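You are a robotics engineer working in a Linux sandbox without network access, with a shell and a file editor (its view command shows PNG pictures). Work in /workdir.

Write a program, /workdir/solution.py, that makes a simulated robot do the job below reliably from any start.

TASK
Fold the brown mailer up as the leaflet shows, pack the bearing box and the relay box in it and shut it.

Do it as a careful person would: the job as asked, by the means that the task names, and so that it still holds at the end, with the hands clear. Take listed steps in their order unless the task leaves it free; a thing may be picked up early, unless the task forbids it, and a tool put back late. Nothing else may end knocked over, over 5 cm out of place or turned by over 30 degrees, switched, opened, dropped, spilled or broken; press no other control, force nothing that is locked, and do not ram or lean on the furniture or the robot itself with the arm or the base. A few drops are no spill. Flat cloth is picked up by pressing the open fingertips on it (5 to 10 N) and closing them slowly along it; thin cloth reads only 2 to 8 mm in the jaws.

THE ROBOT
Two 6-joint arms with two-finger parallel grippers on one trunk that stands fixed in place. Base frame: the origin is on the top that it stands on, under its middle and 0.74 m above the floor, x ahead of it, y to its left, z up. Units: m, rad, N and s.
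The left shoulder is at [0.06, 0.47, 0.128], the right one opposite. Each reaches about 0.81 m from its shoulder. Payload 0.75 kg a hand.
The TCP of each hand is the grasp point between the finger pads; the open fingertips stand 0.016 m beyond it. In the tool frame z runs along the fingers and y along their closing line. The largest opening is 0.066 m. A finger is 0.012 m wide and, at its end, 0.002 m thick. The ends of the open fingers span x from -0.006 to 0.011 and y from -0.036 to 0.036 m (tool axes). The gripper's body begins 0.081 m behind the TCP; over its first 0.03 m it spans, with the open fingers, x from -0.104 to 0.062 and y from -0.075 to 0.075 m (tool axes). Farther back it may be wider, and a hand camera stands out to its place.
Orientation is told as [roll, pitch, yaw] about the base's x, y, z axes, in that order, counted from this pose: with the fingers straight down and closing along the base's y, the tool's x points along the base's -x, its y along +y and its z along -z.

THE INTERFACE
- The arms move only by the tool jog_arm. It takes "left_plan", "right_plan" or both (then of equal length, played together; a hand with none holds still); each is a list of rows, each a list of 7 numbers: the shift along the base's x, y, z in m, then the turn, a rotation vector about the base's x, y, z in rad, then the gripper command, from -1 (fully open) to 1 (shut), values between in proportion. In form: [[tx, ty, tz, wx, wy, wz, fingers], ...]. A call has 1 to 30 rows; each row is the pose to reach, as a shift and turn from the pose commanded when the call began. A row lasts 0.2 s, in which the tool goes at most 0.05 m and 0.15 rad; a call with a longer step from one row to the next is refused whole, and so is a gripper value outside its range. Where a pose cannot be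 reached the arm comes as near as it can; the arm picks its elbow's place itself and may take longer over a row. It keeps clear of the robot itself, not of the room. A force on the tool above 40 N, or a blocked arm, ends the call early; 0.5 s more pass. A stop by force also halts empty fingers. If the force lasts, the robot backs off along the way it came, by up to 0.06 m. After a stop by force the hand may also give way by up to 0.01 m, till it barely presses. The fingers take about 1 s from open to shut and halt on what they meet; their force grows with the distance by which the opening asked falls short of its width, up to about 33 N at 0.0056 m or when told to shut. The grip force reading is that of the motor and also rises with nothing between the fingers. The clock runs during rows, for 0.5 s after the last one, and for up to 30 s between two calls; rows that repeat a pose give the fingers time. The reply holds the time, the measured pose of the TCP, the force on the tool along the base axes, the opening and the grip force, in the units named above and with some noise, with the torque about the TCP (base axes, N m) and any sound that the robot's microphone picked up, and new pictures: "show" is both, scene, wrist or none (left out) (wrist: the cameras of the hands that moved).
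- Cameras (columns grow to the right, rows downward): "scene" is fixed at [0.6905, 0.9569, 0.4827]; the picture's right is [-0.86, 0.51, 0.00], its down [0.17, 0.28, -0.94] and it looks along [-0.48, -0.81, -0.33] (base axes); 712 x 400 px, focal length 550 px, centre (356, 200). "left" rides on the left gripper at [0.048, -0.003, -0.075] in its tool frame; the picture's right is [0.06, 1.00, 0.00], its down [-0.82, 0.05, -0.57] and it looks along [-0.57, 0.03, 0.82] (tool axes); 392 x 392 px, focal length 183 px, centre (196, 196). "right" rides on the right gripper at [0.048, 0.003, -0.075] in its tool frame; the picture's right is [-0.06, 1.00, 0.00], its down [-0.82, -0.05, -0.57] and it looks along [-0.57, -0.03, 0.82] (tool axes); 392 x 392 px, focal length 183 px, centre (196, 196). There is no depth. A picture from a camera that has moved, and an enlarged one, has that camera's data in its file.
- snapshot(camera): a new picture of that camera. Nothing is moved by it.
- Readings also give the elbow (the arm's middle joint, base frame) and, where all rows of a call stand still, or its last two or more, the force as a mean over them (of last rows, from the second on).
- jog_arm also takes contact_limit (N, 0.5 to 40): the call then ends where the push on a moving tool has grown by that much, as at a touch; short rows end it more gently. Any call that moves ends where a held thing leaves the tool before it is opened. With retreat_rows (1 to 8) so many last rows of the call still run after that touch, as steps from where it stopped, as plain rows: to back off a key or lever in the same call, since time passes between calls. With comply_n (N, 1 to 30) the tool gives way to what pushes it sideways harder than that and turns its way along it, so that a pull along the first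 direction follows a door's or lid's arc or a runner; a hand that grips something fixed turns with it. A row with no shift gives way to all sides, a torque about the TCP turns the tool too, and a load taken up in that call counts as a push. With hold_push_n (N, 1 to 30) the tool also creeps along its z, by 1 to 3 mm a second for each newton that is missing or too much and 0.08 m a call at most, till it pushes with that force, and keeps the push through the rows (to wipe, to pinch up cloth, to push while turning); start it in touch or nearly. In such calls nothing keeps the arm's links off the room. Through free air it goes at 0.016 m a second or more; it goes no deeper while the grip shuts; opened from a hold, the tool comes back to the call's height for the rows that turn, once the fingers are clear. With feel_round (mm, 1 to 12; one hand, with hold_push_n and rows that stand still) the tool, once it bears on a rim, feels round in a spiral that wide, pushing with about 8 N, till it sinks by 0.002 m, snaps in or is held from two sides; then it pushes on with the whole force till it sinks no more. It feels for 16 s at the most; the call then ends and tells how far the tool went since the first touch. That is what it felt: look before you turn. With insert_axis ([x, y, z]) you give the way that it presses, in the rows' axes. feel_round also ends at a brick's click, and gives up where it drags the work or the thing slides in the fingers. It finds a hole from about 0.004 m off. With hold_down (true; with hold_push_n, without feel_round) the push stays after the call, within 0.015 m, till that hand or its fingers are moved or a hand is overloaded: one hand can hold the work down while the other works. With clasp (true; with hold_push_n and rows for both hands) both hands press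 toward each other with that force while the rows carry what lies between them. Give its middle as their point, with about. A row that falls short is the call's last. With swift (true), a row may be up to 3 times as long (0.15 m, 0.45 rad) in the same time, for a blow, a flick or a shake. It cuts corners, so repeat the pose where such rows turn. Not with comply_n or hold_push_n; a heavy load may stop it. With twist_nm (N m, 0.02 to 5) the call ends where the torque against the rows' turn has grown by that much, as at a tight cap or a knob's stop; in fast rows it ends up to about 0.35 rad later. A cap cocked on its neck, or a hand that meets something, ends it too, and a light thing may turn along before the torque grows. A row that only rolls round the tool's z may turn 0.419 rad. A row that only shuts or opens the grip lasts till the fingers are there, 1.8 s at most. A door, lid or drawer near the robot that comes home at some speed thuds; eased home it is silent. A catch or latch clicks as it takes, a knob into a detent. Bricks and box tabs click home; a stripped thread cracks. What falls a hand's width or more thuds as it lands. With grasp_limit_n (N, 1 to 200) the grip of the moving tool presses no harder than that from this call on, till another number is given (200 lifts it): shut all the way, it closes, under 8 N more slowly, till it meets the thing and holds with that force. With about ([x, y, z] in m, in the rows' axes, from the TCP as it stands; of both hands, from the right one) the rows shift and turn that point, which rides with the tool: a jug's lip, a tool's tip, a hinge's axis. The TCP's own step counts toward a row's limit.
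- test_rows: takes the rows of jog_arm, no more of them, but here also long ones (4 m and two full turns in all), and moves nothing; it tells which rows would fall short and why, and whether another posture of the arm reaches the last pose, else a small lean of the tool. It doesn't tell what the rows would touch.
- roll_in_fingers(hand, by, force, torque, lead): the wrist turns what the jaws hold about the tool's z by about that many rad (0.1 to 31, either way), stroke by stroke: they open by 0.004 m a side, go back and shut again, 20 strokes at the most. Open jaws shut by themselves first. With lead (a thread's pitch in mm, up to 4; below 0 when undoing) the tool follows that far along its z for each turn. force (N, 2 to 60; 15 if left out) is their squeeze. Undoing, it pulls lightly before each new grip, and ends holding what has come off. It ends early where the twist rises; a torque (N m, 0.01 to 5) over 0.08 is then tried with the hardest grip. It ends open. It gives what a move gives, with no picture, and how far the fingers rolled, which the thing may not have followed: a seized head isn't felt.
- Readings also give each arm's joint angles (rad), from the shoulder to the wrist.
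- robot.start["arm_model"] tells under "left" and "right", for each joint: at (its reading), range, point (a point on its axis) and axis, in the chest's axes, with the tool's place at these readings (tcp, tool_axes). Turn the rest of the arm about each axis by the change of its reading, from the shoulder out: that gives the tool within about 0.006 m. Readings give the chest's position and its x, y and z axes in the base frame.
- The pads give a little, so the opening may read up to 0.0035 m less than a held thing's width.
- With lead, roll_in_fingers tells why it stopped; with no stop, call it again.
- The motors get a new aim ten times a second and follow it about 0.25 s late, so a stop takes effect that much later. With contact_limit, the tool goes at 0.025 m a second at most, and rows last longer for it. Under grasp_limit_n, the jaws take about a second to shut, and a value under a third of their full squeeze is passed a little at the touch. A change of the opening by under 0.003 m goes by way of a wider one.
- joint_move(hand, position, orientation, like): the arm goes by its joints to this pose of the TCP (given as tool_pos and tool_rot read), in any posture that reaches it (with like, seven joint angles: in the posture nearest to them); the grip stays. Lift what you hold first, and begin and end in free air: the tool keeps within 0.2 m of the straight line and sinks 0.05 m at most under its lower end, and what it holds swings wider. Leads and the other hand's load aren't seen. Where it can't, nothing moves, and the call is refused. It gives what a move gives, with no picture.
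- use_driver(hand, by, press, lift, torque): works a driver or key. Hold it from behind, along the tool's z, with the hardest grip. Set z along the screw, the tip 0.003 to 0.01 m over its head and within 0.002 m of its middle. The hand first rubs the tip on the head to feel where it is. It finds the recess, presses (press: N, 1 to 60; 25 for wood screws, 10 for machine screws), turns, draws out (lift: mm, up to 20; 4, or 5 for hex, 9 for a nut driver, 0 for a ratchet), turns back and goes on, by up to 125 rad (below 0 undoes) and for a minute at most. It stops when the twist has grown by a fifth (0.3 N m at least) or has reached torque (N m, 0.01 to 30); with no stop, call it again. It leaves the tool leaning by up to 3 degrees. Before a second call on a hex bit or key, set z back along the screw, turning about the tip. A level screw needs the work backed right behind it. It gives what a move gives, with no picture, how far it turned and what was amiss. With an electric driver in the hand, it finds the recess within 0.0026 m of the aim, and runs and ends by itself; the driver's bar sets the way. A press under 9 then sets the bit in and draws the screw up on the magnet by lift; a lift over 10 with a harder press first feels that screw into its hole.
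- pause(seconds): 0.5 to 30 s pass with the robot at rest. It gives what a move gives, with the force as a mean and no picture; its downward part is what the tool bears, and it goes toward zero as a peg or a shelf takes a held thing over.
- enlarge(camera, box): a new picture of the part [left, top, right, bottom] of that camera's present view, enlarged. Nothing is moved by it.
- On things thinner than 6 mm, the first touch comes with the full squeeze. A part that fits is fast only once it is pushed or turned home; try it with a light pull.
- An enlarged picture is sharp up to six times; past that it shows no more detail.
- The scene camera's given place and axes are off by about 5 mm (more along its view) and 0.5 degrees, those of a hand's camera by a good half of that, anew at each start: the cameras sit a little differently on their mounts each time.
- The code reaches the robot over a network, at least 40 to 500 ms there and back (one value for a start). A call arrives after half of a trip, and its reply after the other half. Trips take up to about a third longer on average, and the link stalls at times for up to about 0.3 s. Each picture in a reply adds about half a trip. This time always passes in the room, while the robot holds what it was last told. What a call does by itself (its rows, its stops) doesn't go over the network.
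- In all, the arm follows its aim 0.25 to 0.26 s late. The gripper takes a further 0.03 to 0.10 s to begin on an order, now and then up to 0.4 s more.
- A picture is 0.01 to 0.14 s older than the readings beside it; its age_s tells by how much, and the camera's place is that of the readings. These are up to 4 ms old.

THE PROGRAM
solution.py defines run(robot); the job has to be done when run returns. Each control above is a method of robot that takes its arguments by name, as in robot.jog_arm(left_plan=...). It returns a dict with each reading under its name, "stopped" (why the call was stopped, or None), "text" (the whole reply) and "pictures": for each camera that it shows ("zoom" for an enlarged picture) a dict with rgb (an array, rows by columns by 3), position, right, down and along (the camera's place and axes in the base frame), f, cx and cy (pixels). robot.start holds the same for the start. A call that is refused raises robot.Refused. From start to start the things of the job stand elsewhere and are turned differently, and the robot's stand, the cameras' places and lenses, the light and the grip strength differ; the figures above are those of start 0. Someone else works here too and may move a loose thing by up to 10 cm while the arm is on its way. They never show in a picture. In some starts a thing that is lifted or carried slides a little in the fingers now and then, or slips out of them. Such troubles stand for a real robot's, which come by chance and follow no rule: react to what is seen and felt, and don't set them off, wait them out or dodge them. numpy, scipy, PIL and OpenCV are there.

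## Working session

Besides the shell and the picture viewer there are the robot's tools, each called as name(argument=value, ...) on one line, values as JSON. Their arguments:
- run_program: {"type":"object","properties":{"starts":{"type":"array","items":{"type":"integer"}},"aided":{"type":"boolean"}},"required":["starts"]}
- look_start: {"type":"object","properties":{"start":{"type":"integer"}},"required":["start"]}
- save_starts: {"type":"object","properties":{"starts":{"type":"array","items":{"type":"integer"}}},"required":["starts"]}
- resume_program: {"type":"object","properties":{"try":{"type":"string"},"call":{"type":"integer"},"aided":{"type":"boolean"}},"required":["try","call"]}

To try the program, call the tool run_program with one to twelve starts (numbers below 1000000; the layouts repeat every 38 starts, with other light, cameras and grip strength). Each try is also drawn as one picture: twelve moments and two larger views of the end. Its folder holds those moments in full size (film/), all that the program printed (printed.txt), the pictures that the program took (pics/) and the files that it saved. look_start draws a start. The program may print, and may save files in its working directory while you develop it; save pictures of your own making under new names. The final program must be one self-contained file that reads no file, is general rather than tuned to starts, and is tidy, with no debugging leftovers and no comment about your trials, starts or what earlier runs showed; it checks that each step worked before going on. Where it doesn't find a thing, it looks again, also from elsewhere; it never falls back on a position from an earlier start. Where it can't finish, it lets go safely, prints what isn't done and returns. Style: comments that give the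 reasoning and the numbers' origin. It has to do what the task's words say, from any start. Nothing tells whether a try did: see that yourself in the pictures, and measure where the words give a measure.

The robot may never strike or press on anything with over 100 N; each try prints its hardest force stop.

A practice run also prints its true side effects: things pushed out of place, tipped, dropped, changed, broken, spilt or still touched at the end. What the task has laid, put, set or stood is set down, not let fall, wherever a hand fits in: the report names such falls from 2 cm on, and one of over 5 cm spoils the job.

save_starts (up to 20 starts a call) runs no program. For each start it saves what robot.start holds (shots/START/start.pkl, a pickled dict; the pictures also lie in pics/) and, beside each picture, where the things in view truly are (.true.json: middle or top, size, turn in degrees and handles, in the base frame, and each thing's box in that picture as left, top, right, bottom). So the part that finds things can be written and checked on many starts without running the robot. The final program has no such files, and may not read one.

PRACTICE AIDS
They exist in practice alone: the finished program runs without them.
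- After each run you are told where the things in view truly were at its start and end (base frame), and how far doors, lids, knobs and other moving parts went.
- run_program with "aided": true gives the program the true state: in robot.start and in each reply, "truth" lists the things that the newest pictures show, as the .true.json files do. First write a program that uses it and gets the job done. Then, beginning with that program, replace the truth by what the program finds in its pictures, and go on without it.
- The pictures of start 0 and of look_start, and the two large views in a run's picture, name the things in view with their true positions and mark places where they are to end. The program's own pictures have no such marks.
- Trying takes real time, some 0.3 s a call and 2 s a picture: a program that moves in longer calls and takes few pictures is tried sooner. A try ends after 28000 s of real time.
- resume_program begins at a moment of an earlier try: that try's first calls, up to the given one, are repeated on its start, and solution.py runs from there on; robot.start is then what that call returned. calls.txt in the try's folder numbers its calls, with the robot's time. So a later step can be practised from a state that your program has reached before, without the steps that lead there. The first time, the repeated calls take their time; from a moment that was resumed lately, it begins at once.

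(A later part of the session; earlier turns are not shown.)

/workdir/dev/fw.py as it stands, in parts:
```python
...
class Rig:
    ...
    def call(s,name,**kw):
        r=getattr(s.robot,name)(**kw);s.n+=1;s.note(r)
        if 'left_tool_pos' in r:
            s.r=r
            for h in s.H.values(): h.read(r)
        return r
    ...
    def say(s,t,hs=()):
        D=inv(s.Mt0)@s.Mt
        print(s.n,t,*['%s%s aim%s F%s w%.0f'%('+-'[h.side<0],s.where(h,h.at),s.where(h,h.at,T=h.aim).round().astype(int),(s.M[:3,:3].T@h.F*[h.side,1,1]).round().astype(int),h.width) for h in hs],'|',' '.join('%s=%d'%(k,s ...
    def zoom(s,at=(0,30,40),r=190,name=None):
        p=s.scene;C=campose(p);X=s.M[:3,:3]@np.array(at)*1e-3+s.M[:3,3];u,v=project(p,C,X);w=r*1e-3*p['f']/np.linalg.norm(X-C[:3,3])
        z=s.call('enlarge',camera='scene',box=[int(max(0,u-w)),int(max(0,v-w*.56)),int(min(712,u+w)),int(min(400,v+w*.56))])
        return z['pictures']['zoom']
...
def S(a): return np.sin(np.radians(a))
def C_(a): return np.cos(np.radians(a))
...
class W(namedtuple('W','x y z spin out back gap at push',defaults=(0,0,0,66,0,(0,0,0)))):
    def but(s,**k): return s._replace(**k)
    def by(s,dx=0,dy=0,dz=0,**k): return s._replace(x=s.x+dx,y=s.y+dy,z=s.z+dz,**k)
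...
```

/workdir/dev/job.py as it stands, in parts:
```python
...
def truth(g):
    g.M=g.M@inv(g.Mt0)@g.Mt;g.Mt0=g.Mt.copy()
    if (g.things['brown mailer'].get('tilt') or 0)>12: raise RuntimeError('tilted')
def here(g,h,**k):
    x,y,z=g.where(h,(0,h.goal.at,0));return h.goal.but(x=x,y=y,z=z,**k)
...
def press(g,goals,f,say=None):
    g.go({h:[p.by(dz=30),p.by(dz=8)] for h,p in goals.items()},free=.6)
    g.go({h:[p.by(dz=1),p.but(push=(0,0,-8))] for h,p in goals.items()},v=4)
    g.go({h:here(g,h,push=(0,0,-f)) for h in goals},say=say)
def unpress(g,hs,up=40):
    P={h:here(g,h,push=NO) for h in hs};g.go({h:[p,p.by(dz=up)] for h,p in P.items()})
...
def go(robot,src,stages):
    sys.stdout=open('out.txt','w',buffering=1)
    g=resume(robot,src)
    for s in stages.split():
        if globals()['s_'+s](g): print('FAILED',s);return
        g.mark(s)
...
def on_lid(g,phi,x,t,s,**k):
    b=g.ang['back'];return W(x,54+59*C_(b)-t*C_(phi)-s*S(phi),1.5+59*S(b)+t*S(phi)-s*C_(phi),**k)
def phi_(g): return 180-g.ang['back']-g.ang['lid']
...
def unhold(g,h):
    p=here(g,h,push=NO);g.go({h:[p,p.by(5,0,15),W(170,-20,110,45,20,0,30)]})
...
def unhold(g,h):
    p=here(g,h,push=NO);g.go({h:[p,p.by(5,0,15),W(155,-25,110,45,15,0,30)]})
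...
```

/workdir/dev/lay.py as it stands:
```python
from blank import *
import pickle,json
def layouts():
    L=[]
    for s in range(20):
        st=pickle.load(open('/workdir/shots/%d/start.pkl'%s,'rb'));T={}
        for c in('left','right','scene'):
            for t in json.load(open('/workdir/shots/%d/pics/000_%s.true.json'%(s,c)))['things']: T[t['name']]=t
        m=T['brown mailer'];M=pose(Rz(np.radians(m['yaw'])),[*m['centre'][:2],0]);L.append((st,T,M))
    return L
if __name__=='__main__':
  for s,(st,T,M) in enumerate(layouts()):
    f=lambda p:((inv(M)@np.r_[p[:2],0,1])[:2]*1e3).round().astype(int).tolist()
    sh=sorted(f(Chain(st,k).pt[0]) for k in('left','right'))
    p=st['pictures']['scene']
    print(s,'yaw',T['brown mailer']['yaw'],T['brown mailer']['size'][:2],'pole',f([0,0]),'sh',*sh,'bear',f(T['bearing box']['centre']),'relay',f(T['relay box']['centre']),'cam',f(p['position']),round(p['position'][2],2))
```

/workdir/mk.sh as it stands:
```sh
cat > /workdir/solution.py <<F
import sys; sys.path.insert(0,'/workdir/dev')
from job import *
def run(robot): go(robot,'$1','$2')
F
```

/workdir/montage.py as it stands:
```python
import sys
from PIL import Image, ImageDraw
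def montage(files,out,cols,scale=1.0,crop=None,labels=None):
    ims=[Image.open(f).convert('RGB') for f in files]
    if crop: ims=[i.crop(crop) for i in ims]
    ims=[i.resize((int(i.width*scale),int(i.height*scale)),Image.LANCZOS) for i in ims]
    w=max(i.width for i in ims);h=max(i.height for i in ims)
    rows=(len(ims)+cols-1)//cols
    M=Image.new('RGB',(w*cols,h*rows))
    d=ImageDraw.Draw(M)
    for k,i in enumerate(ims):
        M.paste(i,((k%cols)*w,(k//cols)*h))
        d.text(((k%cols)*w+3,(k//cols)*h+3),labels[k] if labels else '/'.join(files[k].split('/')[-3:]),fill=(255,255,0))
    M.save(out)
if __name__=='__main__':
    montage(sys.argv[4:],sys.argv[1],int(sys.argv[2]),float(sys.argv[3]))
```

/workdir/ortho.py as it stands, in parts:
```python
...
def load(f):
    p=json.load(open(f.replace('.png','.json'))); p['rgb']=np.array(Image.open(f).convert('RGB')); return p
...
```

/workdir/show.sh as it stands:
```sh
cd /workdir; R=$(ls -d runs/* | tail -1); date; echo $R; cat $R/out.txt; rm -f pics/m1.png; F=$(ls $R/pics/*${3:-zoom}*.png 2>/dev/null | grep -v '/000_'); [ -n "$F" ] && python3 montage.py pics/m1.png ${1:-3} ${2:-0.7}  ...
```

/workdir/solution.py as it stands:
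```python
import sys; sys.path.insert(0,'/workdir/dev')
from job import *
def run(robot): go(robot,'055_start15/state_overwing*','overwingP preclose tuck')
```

```bash
cd /workdir && sh show.sh 2 0.8
```

```text
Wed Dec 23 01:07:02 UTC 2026
runs/058_start15
254 hold -[87.7 -8.5 62.1] aim[89 -8 62] F[11  2 28] w0 | inner-=96 | M [ 1 -1] 0 t0
255 beside +[134.5  87.  119. ] aim[135  88 120] F[ 4 -2  0] w42 |  | M [0 0] 0 t0
256 in +[ 85.4  87.6 119.4] aim[ 85  88 120] F[0 2 6] w42 | lid=-12 wing+=96 | M [0 0] 0 t0
257 in +[ 63.4  87.2 119.5] aim[ 62  88 120] F[0 1 5] w34 | lid=-15 wing+=129 | M [1 0] 0 t0
258 in +[ 48.6  86.9 119.5] aim[ 48  88 120] F[-1 -1  3] w26 | wing+=149 | M [1 1] 0 t0
259 pinch +[ 51.4  78.7 122.3] aim[ 50  82 123] F[ 1 -4  2] w7 | lid=-13 wing+=172 | M [ 2 -1] -1 t0
260 off +[149.2 130.3 149.5] aim[150 130 150] F[ 9 -5 -4] w0 | wing+=94 | M [ 3 -1] -1 t0
MARK overwingP 261 569.3
262 behind +[ 26.8 117.9 139.4] aim[ 25 118 138] F[11 -5 -3] w0 |  | M [0 0] 0 t0
263 close +[ 23.8  54.9 151.4] aim[ 25  57 153] F[-17   6   2] w0 | lid=13 | M [0 0] 0 t0
264 close +[ 24.1  34.4 147.5] aim[ 25  33 149] F[-14   5   3] w0 | back=85 lid=22 | M [0 0] 0 t0
265 close +[ 24.4   4.8 135.1] aim[ 25   2 134] F[-2  2  7] w0 | back=88 lid=38 | M [0 0] 0 t0
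266 close +[ 23.9 -21.8 111.3] aim[ 25 -23 110] F[-1  2  7] w0 | lid=61 | M [0 0] 0 t0
267 close +[ 23.8 -31.4  89.6] aim[ 25 -33  88] F[-2  1  6] w0 | lid=76 | M [0 0] 0 t0
270 off +[ 24.2  18.1 146. ] aim[ 25  18 148] F[-1 -1 -7] w0 | lid=46 | M [1 0] 0 t0
271 rest |  | M [1 0] 0 t0
MARK preclose 273 598.1
275 on +[ 23.6  -8.  128.3] aim[ 25  -9 127] F[-1  0  6] w44 |  | M [0 0] 0 t0
276 fold +[ 23.6 -15.6 125.9] aim[ 25 -13 124] F[12  3 -3] w42 | flap=64 lid=52 | M [0 0] 0 t0
277 fold +[ 24.3 -21.2 121.5] aim[ 25 -16 120] F[11  4  0] w38 | flap=81 lid=56 | M [0 0] 0 t0
278 fold +[ 24.  -25.3 121. ] aim[ 25 -19 117] F[10  5  1] w35 | flap=95 lid=57 | M [0 0] 0 t0
280 in +[ 24.3 -29.3 112.5] aim[ 25 -24 109] F[9 5 2] w35 | lid=63 | M [0 1] 0 t0
281 in +[ 23.6 -31.6 112. ] aim[ 25 -28 102] F[13  5  9] w35 |  | M [0 1] 0 t0
282 in +[ 22.5 -34.6 110.5] aim[ 25 -31  96] F[ 9  2 13] w39 | flap=92 | M [0 1] 0 t0
284 down +[ 22.7 -34.3  69.3] aim[ 25 -38  62] F[-4 -1 11] w47 | flap=27 lid=89 | M [0 1] 0 t0
285 shut +[ 22.8 -34.3  68.8] aim[ 25 -38  62] F[-5 -1 15] w47 | flap=24 | M [0 1] 0 t0
287 off +[154.5 -20.5 108.7] aim[155 -20 110] F[-10  -2   0] w30 | flap=42 lid=55 | M [0 1] 0 t0
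289 rest |  | M [1 1] 0 t0
MARK tuck 291 642.3
```

View /workdir/pics/m1.png

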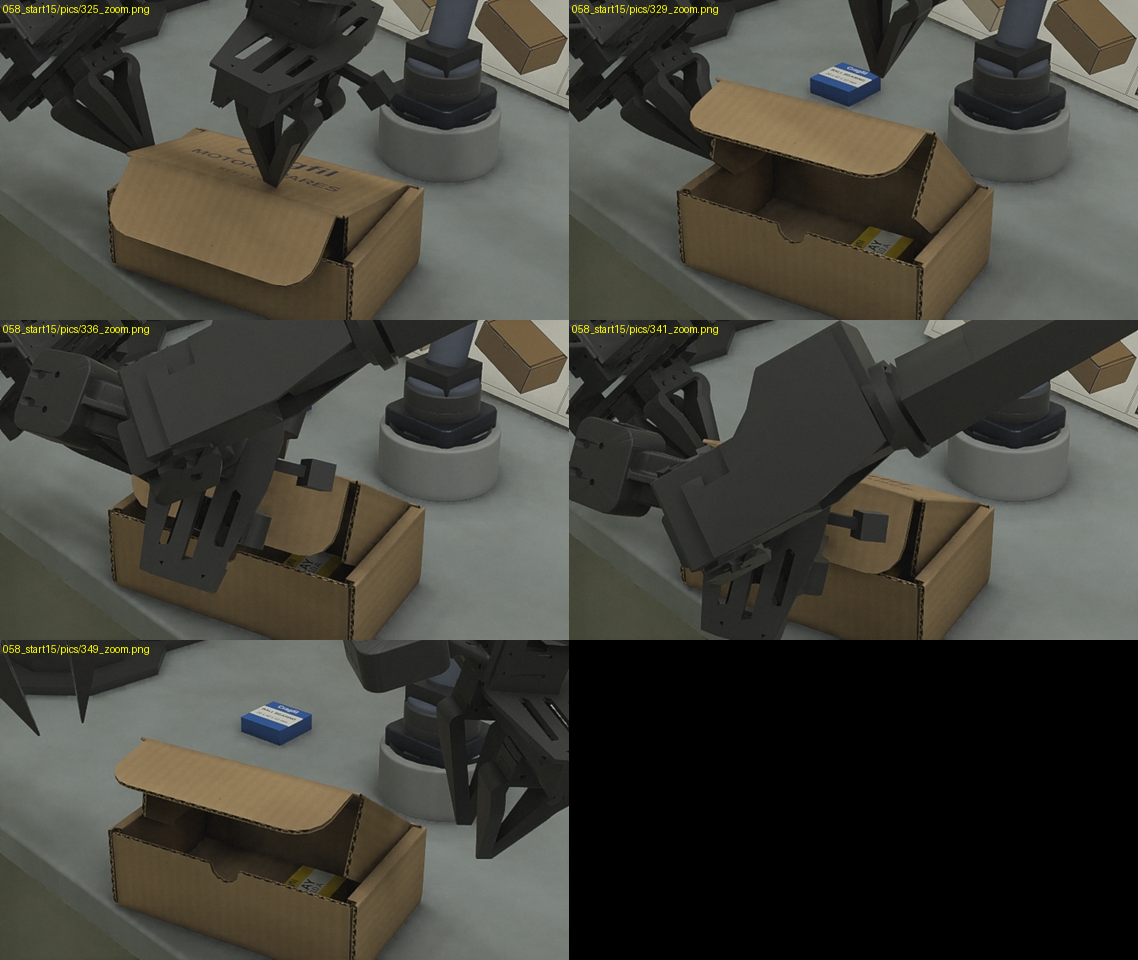

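```bash
cd /workdir && cat >> dev/job.py <<'E'
def s_tuck(g):
    h,o=g.P,g.N;truth(g);p0=phi_(g);f0=g.ang['flap']
    def at(phi,f,n=0,r=32,F=0):
        return on_lid(g,phi,25,105+r*C_(f)+(2+n)*S(f),r*S(f)-(2+n)*C_(f),gap=0,spin=0,out=12,back=-42,push=(0,F*S(f-phi),-F*C_(f-phi)))
    g.go({h:[at(p0,f0,40),at(p0,f0,12)]},free=.7)
    g.go({h:at(p0,f0)},v=4,say='on')
    for f,p in((75,p0-5),(95,39),(118,37)): g.go({h:at(p,f,F=3.5*(f-f0)/(118-f0))},v=4,hold=1,say='fold')
    g.zoom((0,20,70),200)
    for p in(30,24,19): g.go({h:at(p,118-(37-p)*.5,F=3)},v=4,hold=1,say='in')
    g.zoom((0,20,70),200)
    g.go({h:[at(20,100,10),at(20,100,25).by(dz=15),W(20,-60,120,0,10,-20,0),W(20,-35,115,0,10,0,0)]},say='off')
    g.go({h:[W(20,-38,64,0,10,0,0),W(20,-38,62,0,10,0,0,0,(0,0,-8))]},v=5,hold=2,say='shut');g.call('pause',seconds=10)
    g.go({h:[W(20,-38,90,0,10,0,0),W(155,-20,110,45,15,0,30)]},say='off');unhold(g,o);g.call('pause',seconds=10);g.say('rest');g.zoom((0,20,70),200);print(g.ang)
E
sh mk.sh '058_start15/state_preclose*' 'tuck'
```

```text
(no output)
```

resume_program(try="058_start15", call=273, aided=true)

```text
start 15: the program ran to its end; ended at 645 s after 18 calls; force stops 0; side effects: none; picture: runs/059_start15/film.png
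truly, at the start (base frame, m): brown mailer middle [0.168, -0.023, 0.002], turned 90.0 degrees; bearing box middle [0.031, -0.185, 0.008], turned 96.0 degrees; brown mailer inside top [0.164, -0.023, 0.003], turned 90.0 degrees; relay box middle [0.049, 0.185, 0.009], turned -166.0 degrees; brown mailer right front ear middle [0.25, 0.09, 0.002], turned to -0.0 degrees (shut 90.0, open 0.0); brown mailer front wall middle [0.251, -0.023, 0.002], turned to 0.0 degrees (shut 90.0, open 0.0); brown mailer left front ear middle [0.249, -0.137, 0.002], turned to -0.0 degrees (shut 90.0, open 0.0); brown mailer right outer wall middle [0.168, 0.1, 0.002], turned to -0.0 degrees (shut 90.0, open 0.0); brown mailer right wall top middle [0.168, 0.133, 0.002], turned to 0.0 degrees (shut 90.0, open 0.0); brown mailer left inner wall middle [0.167, -0.211, 0.002], turned to 0.0 degrees (shut 90.0, open 0.0); brown mailer right inner wall middle [0.168, 0.165, 0.002], turned to 0.0 degrees (shut 90.0, open 0.0); brown mailer left wall top middle [0.167, -0.179, 0.002], turned to 0.0 degrees (shut 90.0, open 0.0); brown mailer left outer wall middle [0.167, -0.146, 0.002], turned to -0.0 degrees (shut 90.0, open 0.0); brown mailer right back ear middle [0.086, 0.091, 0.002], turned to 0.0 degrees (shut 90.0, open 0.0); brown mailer back wall middle [0.084, -0.023, 0.002], turned to -0.0 degrees (shut 90.0, open 0.0); brown mailer left back ear middle [0.085, -0.137, 0.002], turned to 0.0 degrees (shut 90.0, open 0.0)
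truly, at the end (base frame, m): brown mailer middle [0.21, 0.027, 0.002], turned 112.0 degrees; brown mailer inside top [0.206, 0.025, 0.003], turned 112.0 degrees; relay box middle [0.2, 0.055, 0.012], turned -158.0 degrees; brown mailer right lid wing middle [0.166, 0.096, 0.095], turned to 93.8 degrees (shut 90.0, open 0.0); brown mailer right wall top middle [0.177, 0.111, 0.061], turned to 87.2 degrees (shut 90.0, open 0.0); brown mailer left lid wing middle [0.225, -0.053, 0.095], turned to 95.8 degrees (shut 90.0, open 0.0); brown mailer left wall top middle [0.243, -0.057, 0.061], turned to 83.0 degrees (shut 90.0, open 0.0); brown mailer right front ear middle [0.206, 0.122, 0.031], turned to 89.4 degrees (shut 90.0, open 0.0); brown mailer right outer wall middle [0.175, 0.114, 0.031], turned to 89.5 degrees (shut 90.0, open 0.0); brown mailer right inner wall middle [0.178, 0.107, 0.032], turned to 92.1 degrees (shut 90.0, open 0.0); brown mailer left outer wall middle [0.245, -0.06, 0.031], turned to 89.5 degrees (shut 90.0, open 0.0); brown mailer left front ear middle [0.273, -0.045, 0.031], turned to 89.4 degrees (shut 90.0, open 0.0); brown mailer left inner wall middle [0.242, -0.053, 0.032], turned to 96.2 degrees (shut 90.0, open 0.0); brown mailer right back ear middle [0.145, 0.098, 0.032], turned to 89.6 degrees (shut 90.0, open 0.0); brown mailer left back ear middle [0.212, -0.069, 0.032], turned to 89.4 degrees (shut 90.0, open 0.0); brown mailer tuck flap middle [0.226, 0.033, 0.148], turned to 65.8 degrees (shut 90.0, open 0.0)
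truly, parts that move: brown mailer right front ear turns from 90 (shut) to 0 (open) degrees: -0 at the start, -0 to 89.5 on the way, 89.4 at the end; brown mailer front wall turns from 90 (shut) to 0 (open) degrees: 0 at the start, 0 to 88.1 on the way, 87.4 at the end; brown mailer left front ear turns from 90 (shut) to 0 (open) degrees: -0 at the start, -0 to 91.1 on the way, 89.4 at the end; brown mailer right outer wall turns from 90 (shut) to 0 (open) degrees: -0 at the start, -0 to 89.5 on the way, 89.5 at the end; brown mailer right wall top turns from 90 (shut) to 0 (open) degrees: 0 at the start, 0 to 87.3 on the way, 87.2 at the end; brown mailer left inner wall turns from 90 (shut) to 0 (open) degrees: 0 at the start, 0 to 97.2 on the way, 96.2 at the end; brown mailer right inner wall turns from 90 (shut) to 0 (open) degrees: 0 at the start, 0 to 92.1 on the way, 92.1 at the end; brown mailer left wall top turns from 90 (shut) to 0 (open) degrees: 0 at the start, 0 to 83.1 on the way, 83 at the end
```

```bash
cd /workdir && sh show.sh 3 0.7
```

```text
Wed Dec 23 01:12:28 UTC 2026
runs/059_start15
275 on +[ 24.7 -51.6 130.4] aim[ 25 -51 130] F[-2 -2  6] w0 | flap=58 | M [0 0] 0 t0
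276 fold +[ 24.5 -53.9 111.5] aim[ 25 -53 111] F[-2 -2  6] w0 | flap=72 lid=52 | M [0 0] 0 t0
277 fold +[ 24.6 -45.7 102.1] aim[ 25 -46 101] F[-2 -5  6] w0 | flap=93 | M [0 0] 0 t0
278 fold +[ 24.5 -30.3  93.4] aim[ 25 -35  92] F[-6 -8  4] w0 | flap=116 lid=60 | M [0 1] 0 t0
280 in +[ 24.7 -33.4  82.7] aim[ 25 -41  81] F[ 1 -2  7] w0 | lid=66 | M [0 1] 0 t0
281 in +[ 24.6 -36.8  73.3] aim[ 25 -44  71] F[-2 -4  6] w0 | flap=112 lid=71 | M [0 1] 0 t0
282 in +[ 24.4 -37.8  64.4] aim[ 25 -46  63] F[-3 -3  6] w0 |  | M [0 1] 0 t0
284 off +[ 18.3 -37.9 112.4] aim[ 20 -35 115] F[-15  -4   2] w0 | flap=96 lid=34 | M [0 1] 0 t0
285 shut +[ 21.9 -47.9  60.4] aim[ 20 -38  62] F[-4 -4 11] w0 | flap=107 lid=61 | M [1 4] 2 t0
287 off +[154.2 -20.1 109.3] aim[155 -20 110] F[-10  -2   2] w30 | front=87 lid=36 | M [2 8] 4 t0
289 rest | flap=65 | M [3 7] 4 t0
{'fear+': 89.4, 'front': 87.4, 'fear-': 89.4, 'outer+': 89.5, 'top+': 87.2, 'inner-': 96.2, 'inner+': 92.1, 'top-': 83.0, 'outer-': 89.5, 'bear+': 89.6, 'back': 88.7, 'bear-': 89.4, 'wing+': 93.8, 'wing-': 95.8, 'lid': 36.8, 'flap': 65.8}
MARK tuck 291 644.5
```

View /workdir/pics/m1.png

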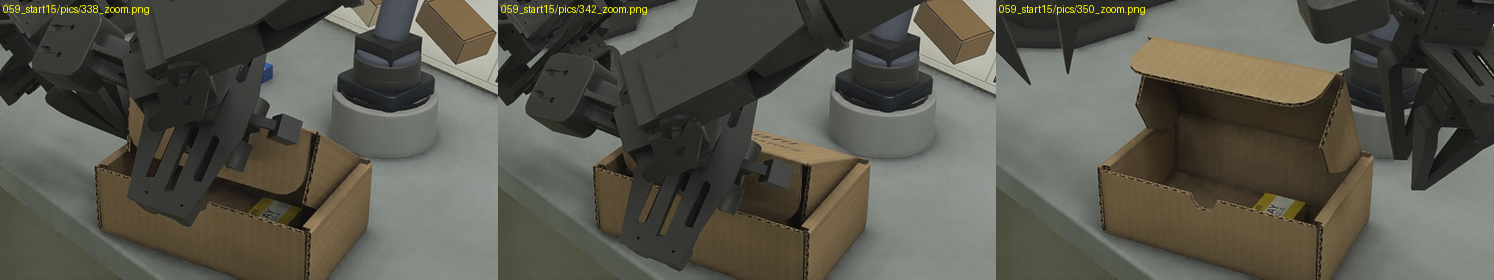

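```bash
cd /workdir && cat >> dev/job.py <<'E'
def s_tuck(g):
    h,o=g.P,g.N;truth(g);p0=phi_(g);f0=g.ang['flap']
    def at(phi,f,n=0,r=32,F=0):
        return on_lid(g,phi,25,105+r*C_(f)+(2+n)*S(f),r*S(f)-(2+n)*C_(f),gap=42,at=21,spin=0,out=12,back=-38,push=(0,F*S(f-phi),-F*C_(f-phi)))
    def top(phi,back,gap,n=0,F=0): return on_lid(g,phi,25,74,-2-n,gap=gap,at=-gap/2,spin=0,out=12,back=back,push=(0,0,-F))
    g.go({h:[at(p0,f0,30),at(p0,f0,12)]},free=.7)
    g.go({h:[at(p0,f0)]+[at(p,f,F=4.5*(f-f0)/(118-f0)) for f,p in((75,p0-5),(95,39),(118,37))]},v=4,hold=1,say='fold')
    g.go({h:[at(p,118-(37-p)*.5,F=4) for p in(30,21)]},v=4,hold=1,say='in')
    g.go({h:[top(20,-36,46,F=2),top(19,-30,60,F=2)]},v=2,hold=2,say='rear')
    g.zoom((0,20,70),200)
    g.go({h:[top(18,0,60,F=2)]},v=4,say='up')
    for p,F in((10,3),(3,4),(0,6),(0,10),(0,15)): g.go({h:[top(p,8,40,F=F)]},v=4,hold=2,say='shut')
    g.call('pause',seconds=10)
    g.go({h:[top(0,8,40,30),W(155,-20,110,45,15,0,30)]},say='off');unhold(g,o);g.call('pause',seconds=20);g.say('rest');g.zoom((0,20,70),150);print(g.ang)
E
sh mk.sh '058_start15/state_preclose*' 'tuck'
```

```text
(no output)
```

resume_program(try="058_start15", call=273, aided=true)

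```text
start 15: the program ran to its end; ended at 656 s after 17 calls; force stops 0; side effects: none; picture: runs/060_start15/film.png
truly, at the start (base frame, m): brown mailer middle [0.168, -0.023, 0.002], turned 90.0 degrees; bearing box middle [0.031, -0.185, 0.008], turned 96.0 degrees; brown mailer inside top [0.164, -0.023, 0.003], turned 90.0 degrees; relay box middle [0.049, 0.185, 0.009], turned -166.0 degrees; brown mailer right front ear middle [0.25, 0.09, 0.002], turned to -0.0 degrees (shut 90.0, open 0.0); brown mailer front wall middle [0.251, -0.023, 0.002], turned to 0.0 degrees (shut 90.0, open 0.0); brown mailer left front ear middle [0.249, -0.137, 0.002], turned to -0.0 degrees (shut 90.0, open 0.0); brown mailer right outer wall middle [0.168, 0.1, 0.002], turned to -0.0 degrees (shut 90.0, open 0.0); brown mailer right wall top middle [0.168, 0.133, 0.002], turned to 0.0 degrees (shut 90.0, open 0.0); brown mailer left inner wall middle [0.167, -0.211, 0.002], turned to 0.0 degrees (shut 90.0, open 0.0); brown mailer right inner wall middle [0.168, 0.165, 0.002], turned to 0.0 degrees (shut 90.0, open 0.0); brown mailer left wall top middle [0.167, -0.179, 0.002], turned to 0.0 degrees (shut 90.0, open 0.0); brown mailer left outer wall middle [0.167, -0.146, 0.002], turned to -0.0 degrees (shut 90.0, open 0.0); brown mailer right back ear middle [0.086, 0.091, 0.002], turned to 0.0 degrees (shut 90.0, open 0.0); brown mailer back wall middle [0.084, -0.023, 0.002], turned to -0.0 degrees (shut 90.0, open 0.0); brown mailer left back ear middle [0.085, -0.137, 0.002], turned to 0.0 degrees (shut 90.0, open 0.0)
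truly, at the end (base frame, m): brown mailer middle [0.219, 0.029, 0.002], turned 107.0 degrees; bearing box middle [0.017, -0.183, 0.008], turned 98.0 degrees; relay box middle [0.212, 0.058, 0.012], turned -163.0 degrees; brown mailer right wall top middle [0.193, 0.115, 0.061], turned to 87.2 degrees (shut 90.0, open 0.0); brown mailer left wall top middle [0.245, -0.058, 0.061], turned to 83.0 degrees (shut 90.0, open 0.0); brown mailer right lid wing middle [0.19, 0.104, 0.045], turned to 93.9 degrees (shut 90.0, open 0.0); brown mailer right outer wall middle [0.192, 0.118, 0.031], turned to 89.5 degrees (shut 90.0, open 0.0); brown mailer right front ear middle [0.225, 0.125, 0.032], turned to 89.4 degrees (shut 90.0, open 0.0); brown mailer right inner wall middle [0.194, 0.111, 0.032], turned to 92.1 degrees (shut 90.0, open 0.0); brown mailer left front ear middle [0.278, -0.048, 0.032], turned to 89.4 degrees (shut 90.0, open 0.0); brown mailer left lid wing middle [0.237, -0.049, 0.045], turned to 95.8 degrees (shut 90.0, open 0.0); brown mailer left outer wall middle [0.246, -0.061, 0.031], turned to 89.5 degrees (shut 90.0, open 0.0); brown mailer left inner wall middle [0.244, -0.054, 0.032], turned to 96.2 degrees (shut 90.0, open 0.0); brown mailer left back ear middle [0.213, -0.067, 0.032], turned to 89.4 degrees (shut 90.0, open 0.0); brown mailer lid middle [0.211, 0.026, 0.066], turned to 89.6 degrees (shut 90.0, open 0.0); brown mailer tuck flap middle [0.265, 0.043, 0.047], turned to 85.9 degrees (shut 90.0, open 0.0)
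truly, parts that move: brown mailer right front ear turns from 90 (shut) to 0 (open) degrees: -0 at the start, -0 to 89.5 on the way, 89.4 at the end; brown mailer front wall turns from 90 (shut) to 0 (open) degrees: 0 at the start, 0 to 88.1 on the way, 83.5 at the end; brown mailer left front ear turns from 90 (shut) to 0 (open) degrees: -0 at the start, -0 to 91.1 on the way, 89.4 at the end; brown mailer right outer wall turns from 90 (shut) to 0 (open) degrees: -0 at the start, -0 to 89.5 on the way, 89.5 at the end; brown mailer right wall top turns from 90 (shut) to 0 (open) degrees: 0 at the start, 0 to 87.2 on the way, 87.2 at the end; brown mailer left inner wall turns from 90 (shut) to 0 (open) degrees: 0 at the start, 0 to 96.4 on the way, 96.2 at the end; brown mailer right inner wall turns from 90 (shut) to 0 (open) degrees: 0 at the start, 0 to 92.1 on the way, 92.1 at the end; brown mailer left wall top turns from 90 (shut) to 0 (open) degrees: 0 at the start, 0 to 83 on the way, 83 at the end
```

```bash
cd /workdir && sh show.sh 3 0.9
```

```text
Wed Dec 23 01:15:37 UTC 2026
runs/060_start15
275 fold +[ 25.1 -26.1  94.6] aim[ 25 -35  92] F[-6 -6  6] w43 | back=83 flap=120 lid=58 | M [0 0] 0 t0
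276 in +[ 24.  -27.4  67.9] aim[ 25 -40  66] F[-3 -3  7] w42 | flap=123 lid=68 | M [0 1] 0 t0
277 rear +[24.6  3.2 87.1] aim[25 -9 86] F[-9 -1  3] w59 | flap=98 front=83 lid=75 | M [0 0] 0 t0
279 up +[24.4 -1.6 84. ] aim[25 -9 85] F[-14   0   3] w61 | flap=89 lid=78 | M [ 1 -1] -1 t0
280 shut +[ 24.8 -10.9  75.3] aim[ 25 -12  75] F[-3  0  7] w40 | flap=86 lid=87 | M [ 1 -1] -1 t0
281 shut +[ 25.  -12.6  63.1] aim[ 25 -13  66] F[-3  1  7] w40 | flap=80 lid=97 | M [ 1 -1] -1 t0
282 shut +[ 25.3 -12.7  61.5] aim[ 25 -13  62] F[ 2  1 12] w40 |  | M [ 1 -1] -1 t0
283 shut +[ 25.3 -12.7  61.4] aim[ 25 -13  62] F[ 5  2 15] w40 |  | M [ 1 -1] -1 t0
284 shut +[ 25.3 -12.6  61.3] aim[ 25 -13  62] F[-3  2 22] w40 |  | M [ 1 -1] -1 t0
286 off +[152.4 -18.7 107.7] aim[155 -20 110] F[-12  -1   0] w29 | flap=85 lid=89 | M [ 1 -1] -1 t0
288 rest |  | M [ 3 -2] -1 t0
{'fear+': 89.4, 'front': 83.5, 'fear-': 89.4, 'outer+': 89.5, 'top+': 87.2, 'inner-': 96.2, 'inner+': 92.1, 'top-': 83.0, 'outer-': 89.5, 'bear+': 89.5, 'back': 83.5, 'bear-': 91.1, 'wing+': 93.9, 'wing-': 95.8, 'lid': 89.6, 'flap': 85.9}
MARK tuck 290 656.2
```

View /workdir/pics/m1.png

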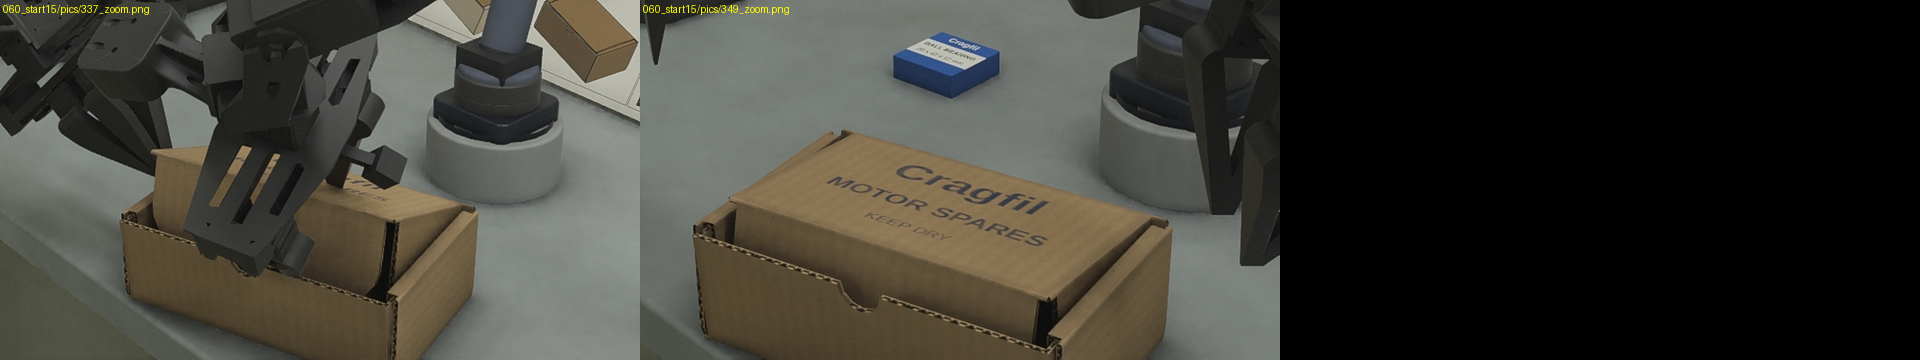

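```bash
cd /workdir && cat >> dev/job.py <<'E'
def s_square(g):
    h,o=g.P,g.N;truth(g)
    def st(): print('    ',{k:g.ang[k] for k in('front','back','lid','flap')},[k for k in('front','back','lid','flap') if k not in g.fresh])
    p=W(45,10,63,90,25,0,0);q=W(55,-72,50,90,25,-25,0)
    g.go({h:p.by(dz=40),o:q.by(dz=40)},free=.7);g.go({o:q},free=.7);press(g,{h:p},15,'hold');st()
    p=here(g,h)
    for f in(2,4,6,8):
        g.go({h:p.by(dy=-f*.7,push=(0,-f,-15)),o:q.but(y=-61,push=(0,f,0))},v=3,hold=3,say='squeeze %d'%f);st()
    g.call('pause',seconds=5)
    g.go({h:here(g,h,push=(0,0,-15)),o:q},v=3,hold=2,say='ease');st()
    unpress(g,[h]);g.go({h:W(155,-20,110,45,15,0,30),o:[q.by(dz=50),W(155,-20,110,45,15,0,30)]});g.call('pause',seconds=30);g.say('rest');g.zoom((0,20,70),150);st()
E
sh mk.sh '060_start15/state_tuck*' 'square'
```

```text
(no output)
```

resume_program(try="060_start15", call=290, aided=true)

```text
start 15: the program ran to its end; ended at 712 s after 16 calls; force stops 0; side effects: none; picture: runs/061_start15/film.png
truly, at the start (base frame, m): brown mailer middle [0.168, -0.023, 0.002], turned 90.0 degrees; bearing box middle [0.031, -0.185, 0.008], turned 96.0 degrees; brown mailer inside top [0.164, -0.023, 0.003], turned 90.0 degrees; relay box middle [0.049, 0.185, 0.009], turned -166.0 degrees; brown mailer right front ear middle [0.25, 0.09, 0.002], turned to -0.0 degrees (shut 90.0, open 0.0); brown mailer front wall middle [0.251, -0.023, 0.002], turned to 0.0 degrees (shut 90.0, open 0.0); brown mailer left front ear middle [0.249, -0.137, 0.002], turned to -0.0 degrees (shut 90.0, open 0.0); brown mailer right outer wall middle [0.168, 0.1, 0.002], turned to -0.0 degrees (shut 90.0, open 0.0); brown mailer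 right wall top middle [0.168, 0.133, 0.002], turned to 0.0 degrees (shut 90.0, open 0.0); brown mailer left inner wall middle [0.167, -0.211, 0.002], turned to 0.0 degrees (shut 90.0, open 0.0); brown mailer right inner wall middle [0.168, 0.165, 0.002], turned to 0.0 degrees (shut 90.0, open 0.0); brown mailer left wall top middle [0.167, -0.179, 0.002], turned to 0.0 degrees (shut 90.0, open 0.0); brown mailer left outer wall middle [0.167, -0.146, 0.002], turned to -0.0 degrees (shut 90.0, open 0.0); brown mailer right back ear middle [0.086, 0.091, 0.002], turned to 0.0 degrees (shut 90.0, open 0.0); brown mailer back wall middle [0.084, -0.023, 0.002], turned to -0.0 degrees (shut 90.0, open 0.0); brown mailer left back ear middle [0.085, -0.137, 0.002], turned to 0.0 degrees (shut 90.0, open 0.0)
truly, at the end (base frame, m): brown mailer middle [0.21, 0.043, 0.002], turned 97.0 degrees; bearing box middle [0.017, -0.183, 0.008], turned 98.0 degrees; brown mailer right wall top middle [0.199, 0.133, 0.061], turned to 87.0 degrees (shut 90.0, open 0.0); brown mailer right outer wall middle [0.199, 0.136, 0.031], turned to 89.5 degrees (shut 90.0, open 0.0); brown mailer right lid wing middle [0.197, 0.123, 0.037], turned to 93.7 degrees (shut 90.0, open 0.0); brown mailer right inner wall middle [0.2, 0.129, 0.032], turned to 92.3 degrees (shut 90.0, open 0.0); brown mailer left wall top middle [0.221, -0.046, 0.061], turned to 82.7 degrees (shut 90.0, open 0.0); brown mailer left front ear middle [0.251, -0.043, 0.029], turned to 89.5 degrees (shut 90.0, open 0.0); brown mailer left outer wall middle [0.222, -0.05, 0.031], turned to 89.6 degrees (shut 90.0, open 0.0); brown mailer left inner wall middle [0.221, -0.043, 0.032], turned to 96.5 degrees (shut 90.0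, open 0.0); brown mailer left lid wing middle [0.217, -0.037, 0.037], turned to 95.8 degrees (shut 90.0, open 0.0); brown mailer lid middle [0.208, 0.043, 0.058], turned to 93.3 degrees (shut 90.0, open 0.0); brown mailer tuck flap middle [0.26, 0.049, 0.03], turned to 86.1 degrees (shut 90.0, open 0.0); brown mailer front wall middle [0.263, 0.05, 0.031], turned to 91.0 degrees (shut 90.0, open 0.0); brown mailer back wall middle [0.156, 0.036, 0.031], turned to 89.3 degrees (shut 90.0, open 0.0)
truly, parts that move: brown mailer right front ear turns from 90 (shut) to 0 (open) degrees: -0 at the start, -0 to 89.5 on the way, 89.5 at the end; brown mailer front wall turns from 90 (shut) to 0 (open) degrees: 0 at the start, 0 to 91.3 on the way, 91 at the end; brown mailer left front ear turns from 90 (shut) to 0 (open) degrees: -0 at the start, -0 to 89.5 on the way, 89.5 at the end; brown mailer right outer wall turns from 90 (shut) to 0 (open) degrees: -0 at the start, -0 to 89.5 on the way, 89.5 at the end; brown mailer right wall top turns from 90 (shut) to 0 (open) degrees: 0 at the start, 0 to 87.2 on the way, 87 at the end; brown mailer left inner wall turns from 90 (shut) to 0 (open) degrees: 0 at the start, 0 to 96.5 on the way, 96.5 at the end; brown mailer right inner wall turns from 90 (shut) to 0 (open) degrees: 0 at the start, 0 to 92.3 on the way, 92.3 at the end; brown mailer left wall top turns from 90 (shut) to 0 (open) degrees: 0 at the start, 0 to 83 on the way, 82.7 at the end
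```

```bash
cd /workdir && sh show.sh 1 1.2
```

```text
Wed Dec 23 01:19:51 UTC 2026
runs/061_start15
295 hold +[49.6 10.6 60.7] aim[47 11 61] F[-15  -2  17] w0 | flap=79 lid=99 | M [4 1] 0 t0
     {'front': 83.5, 'back': 83.5, 'lid': 99.0, 'flap': 79.4} []
296 squeeze 2 +[55.6  9.6 60.7] aim[50  9 61] F[-5  3 17] w0 -[ 57.9 -64.2  44. ] aim[ 55 -61  50] F[-11 -21  -4] w0 |  | M [10  1] -2 t0
     {'front': 84.1, 'back': 83.5, 'lid': 99.0, 'flap': 79.5} []
297 squeeze 4 +[55.9  9.4 60.7] aim[50  8 61] F[ 0  6 16] w0 -[ 57.1 -59.5  44. ] aim[ 55 -61  50] F[ -9 -18  -5] w0 | front=88 | M [11  1] -2 t0
     {'front': 88.9, 'back': 83.7, 'lid': 98.9, 'flap': 79.8} []
298 squeeze 6 +[56.1  1.6 60.9] aim[50  6 61] F[ 4  7 16] w0 -[ 51.4 -48.7  45.2] aim[ 55 -61  50] F[-10 -20  -4] w0 | back=89 flap=86 front=91 lid=93 | M [11  4] -8 t0
     {'front': 91.3, 'back': 89.3, 'lid': 93.2, 'flap': 86.2} []
299 squeeze 8 +[56.6  0.6 61. ] aim[50  5 61] F[ 3 10 17] w0 -[ 51.6 -47.1  45.9] aim[ 55 -61  50] F[ -8 -18  -4] w0 |  | M [11  5] -9 t0
     {'front': 91.1, 'back': 89.4, 'lid': 93.1, 'flap': 86.3} []
301 ease +[60.  -0.5 60.9] aim[57  0 61] F[-12  -2  14] w0 -[ 56.2 -72.4  50. ] aim[ 55 -72  50] F[7 9 1] w0 |  | M [15  4] -10 t0
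     {'front': 91.0, 'back': 89.4, 'lid': 93.1, 'flap': 86.3} []
304 rest |  | M [16  5] -10 t0
     {'front': 91.0, 'back': 89.3, 'lid': 93.3, 'flap': 86.1} ['back']
MARK square 306 711.9
```

View /workdir/pics/m1.png

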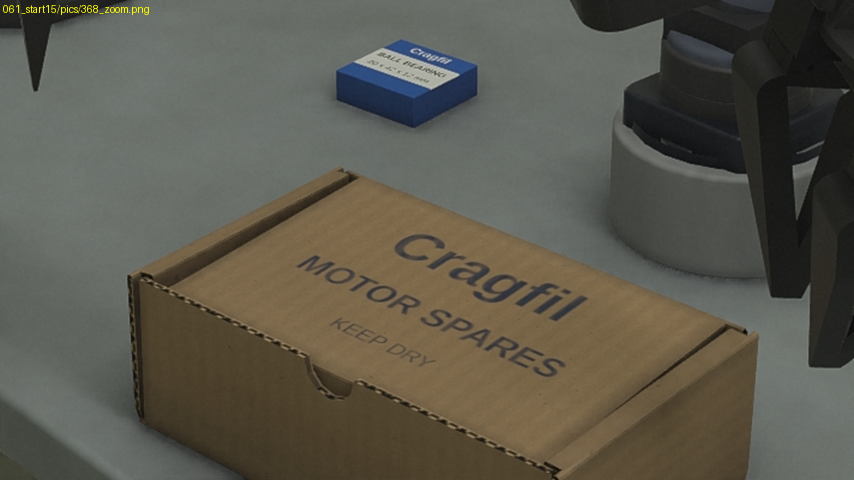

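```bash
cd /workdir && cat > solution.py <<'E'
import time
def run(robot):
    print(time.time())
    for i in range(4):
        s=1-2*(i%2)
        robot.jog_arm(left_plan=[[0,0,s*.001*k,0,0,0,-1] for k in range(30)])
    print(time.time())
    robot.snapshot(camera='left');print(time.time())
    robot.snapshot(camera='scene');print(time.time())
    r=robot.enlarge(camera='scene',box=[200,150,440,330]);print(time.time(),r['pictures']['zoom']['rgb'].shape,list(r))
    r=robot.enlarge(camera='scene',box=[200,150,400,350]);print(time.time(),r['pictures']['zoom']['rgb'].shape)
    r=robot.enlarge(camera='left',box=[0,0,392,392]);print(time.time(),r['pictures']['zoom']['rgb'].shape)
E
python3 dev/lay.py; python3 - <<'E'
import pickle,numpy as np
for i in range(20):
    s=pickle.load(open(f'/workdir/shots/{i}/start.pkl','rb'));p=s['pictures']['scene'];print(i,np.round(p['position'],2),np.round(p['along'],2),round(p['f']),round(s['pictures']['left']['f']),np.round(s['left_tool_pos'],2),np.round(s['right_tool_pos'],2))
E
```

```text
0 yaw 105.0 [0.186, 0.108] pole [22, 188] sh [-447, 251] [461, 8] bear [-292, 209] relay [271, 17] cam [768, -727] 0.48
1 yaw 75.0 [0.186, 0.108] pole [-71, 215] sh [-510, 35] [398, 279] bear [-295, 22] relay [219, 113] cam [765, -221] 0.34
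2 yaw 99.0 [0.186, 0.108] pole [29, 157] sh [-445, 172] [484, 25] bear [-228, 168] relay [214, 102] cam [712, -767] 0.47
3 yaw 65.0 [0.186, 0.108] pole [-87, 135] sh [-488, -119] [364, 279] bear [-361, -112] relay [203, 173] cam [765, 36] 0.35
4 yaw 63.0 [0.186, 0.108] pole [-75, 219] sh [-466, -48] [372, 379] bear [-243, 92] relay [266, 191] cam [1141, -197] 0.48
5 yaw -95.0 [0.186, 0.108] pole [7, -142] sh [-466, -123] [470, -41] bear [-272, 67] relay [238, 114] cam [588, -400] 0.48
6 yaw 107.0 [0.186, 0.108] pole [45, 217] sh [-423, 297] [477, 23] bear [-178, 137] relay [284, 130] cam [457, -638] 0.4
7 yaw 91.0 [0.186, 0.108] pole [53, 237] sh [-418, 185] [522, 169] bear [-245, 138] relay [321, 144] cam [670, -369] 0.46
8 yaw 77.0 [0.186, 0.108] pole [14, 203] sh [-431, 39] [485, 251] bear [-192, 129] relay [315, -12] cam [280, -202] 1.35
9 yaw 53.0 [0.186, 0.108] pole [-93, 153] sh [-432, -178] [319, 388] bear [-232, -84] relay [115, 317] cam [1145, 259] 0.34
10 yaw 66.0 [0.186, 0.108] pole [-48, 227] sh [-453, -19] [406, 364] bear [-310, -51] relay [198, 193] cam [1047, 293] 0.6
11 yaw 68.0 [0.186, 0.108] pole [-120, 201] sh [-533, -31] [338, 321] bear [-310, -204] relay [308, 156] cam [905, -59] 0.34
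12 yaw 106.0 [0.186, 0.108] pole [80, 227] sh [-389, 299] [515, 40] bear [-176, 213] relay [222, 112] cam [625, -332] 0.48
13 yaw 61.0 [0.186, 0.108] pole [-63, 200] sh [-444, -81] [377, 375] bear [-247, -15] relay [120, 299] cam [776, 166] 0.37
14 yaw -96.0 [0.186, 0.108] pole [30, -121] sh [-444, -110] [491, -12] bear [-197, 107] relay [236, 93] cam [755, -721] 0.56
15 yaw 90.0 [0.186, 0.108] pole [23, 168] sh [-447, 108] [493, 108] bear [-162, 137] relay [208, 119] cam [551, -500] 0.45
16 yaw 66.0 [0.186, 0.108] pole [-57, 233] sh [-462, -13] [397, 370] bear [-312, 17] relay [139, 308] cam [1111, -84] 0.47
17 yaw 78.0 [0.186, 0.108] pole [-20, 245] sh [-468, 89] [452, 284] bear [-209, 141] relay [194, 158] cam [702, -322] 0.41
18 yaw 103.0 [0.186, 0.108] pole [13, 132] sh [-458, 180] [458, -32] bear [-188, 179] relay [331, 53] cam [899, -853] 0.49
19 yaw 96.0 [0.186, 0.108] pole [-23, 186] sh [-496, 176] [439, 78] bear [-245, 178] relay [201, 114] cam [-620, -508] 0.35
0 [0.69 0.96 0.48] [-0.48 -0.81 -0.33] 550 183 [0.31 0.18 0.28] [ 0.34 -0.09  0.2 ]
1 [0.64 0.69 0.34] [-0.51 -0.82 -0.28] 550 183 [0.36 0.21 0.23] [ 0.33 -0.12  0.23]
2 [0.81 0.82 0.47] [-0.6  -0.75 -0.28] 550 183 [0.35 0.07 0.24] [ 0.32 -0.15  0.21]
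3 [0.45 0.73 0.35] [-0.41 -0.87 -0.28] 550 183 [0.33 0.13 0.21] [ 0.37 -0.19  0.21]
4 [0.92 0.89 0.48] [-0.62 -0.73 -0.29] 550 183 [0.33 0.12 0.25] [ 0.33 -0.12  0.23]
5 [-0.31 -0.56  0.48] [ 0.6   0.68 -0.42] 550 183 [0.32 0.14 0.27] [ 0.33 -0.13  0.2 ]
6 [0.7  0.64 0.4 ] [-0.63 -0.71 -0.32] 550 183 [0.37 0.2  0.21] [ 0.34 -0.08  0.2 ]
7 [0.6  0.63 0.46] [-0.49 -0.76 -0.43] 550 183 [0.28 0.05 0.26] [ 0.41 -0.25  0.21]
8 [0.46 0.17 1.35] [-0.19 -0.06 -0.98] 547 183 [0.35 0.06 0.2 ] [ 0.29 -0.2   0.28]
9 [0.66 1.05 0.34] [-0.47 -0.87 -0.15] 550 183 [0.34 0.09 0.2 ] [ 0.32 -0.15  0.21]
10 [0.39 1.03 0.6 ] [-0.2  -0.89 -0.4 ] 550 183 [0.35 0.05 0.2 ] [ 0.27 -0.22  0.32]
11 [0.62 0.85 0.34] [-0.39 -0.88 -0.25] 550 183 [0.35 0.23 0.21] [ 0.34 -0.11  0.23]
12 [0.39 0.68 0.48] [-0.22 -0.86 -0.46] 550 183 [0.33 0.12 0.21] [ 0.29 -0.2   0.28]
13 [0.44 0.72 0.37] [-0.33 -0.89 -0.3 ] 550 183 [0.35 0.02 0.21] [ 0.34 -0.24  0.27]
14 [-0.67 -0.66  0.56] [ 0.73  0.58 -0.36] 550 183 [0.31 0.16 0.23] [ 0.34 -0.1   0.2 ]
15 [0.67 0.53 0.45] [-0.62 -0.68 -0.4 ] 550 183 [0.34 0.07 0.2 ] [ 0.36 -0.21  0.21]
16 [0.76 0.94 0.47] [-0.51 -0.82 -0.27] 550 183 [0.29 0.01 0.2 ] [ 0.36 -0.35  0.31]
17 [0.7  0.59 0.41] [-0.63 -0.72 -0.31] 550 183 [0.35 0.07 0.2 ] [ 0.38 -0.17  0.21]
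18 [0.76 1.08 0.49] [-0.56 -0.79 -0.26] 550 183 [0.42 0.39 0.23] [ 0.4  -0.47  0.2 ]
19 [ 0.75 -0.52  0.35] [-0.71  0.65 -0.26] 550 183 [0.33 0.26 0.29] [ 0.35 -0.04  0.2 ]
```

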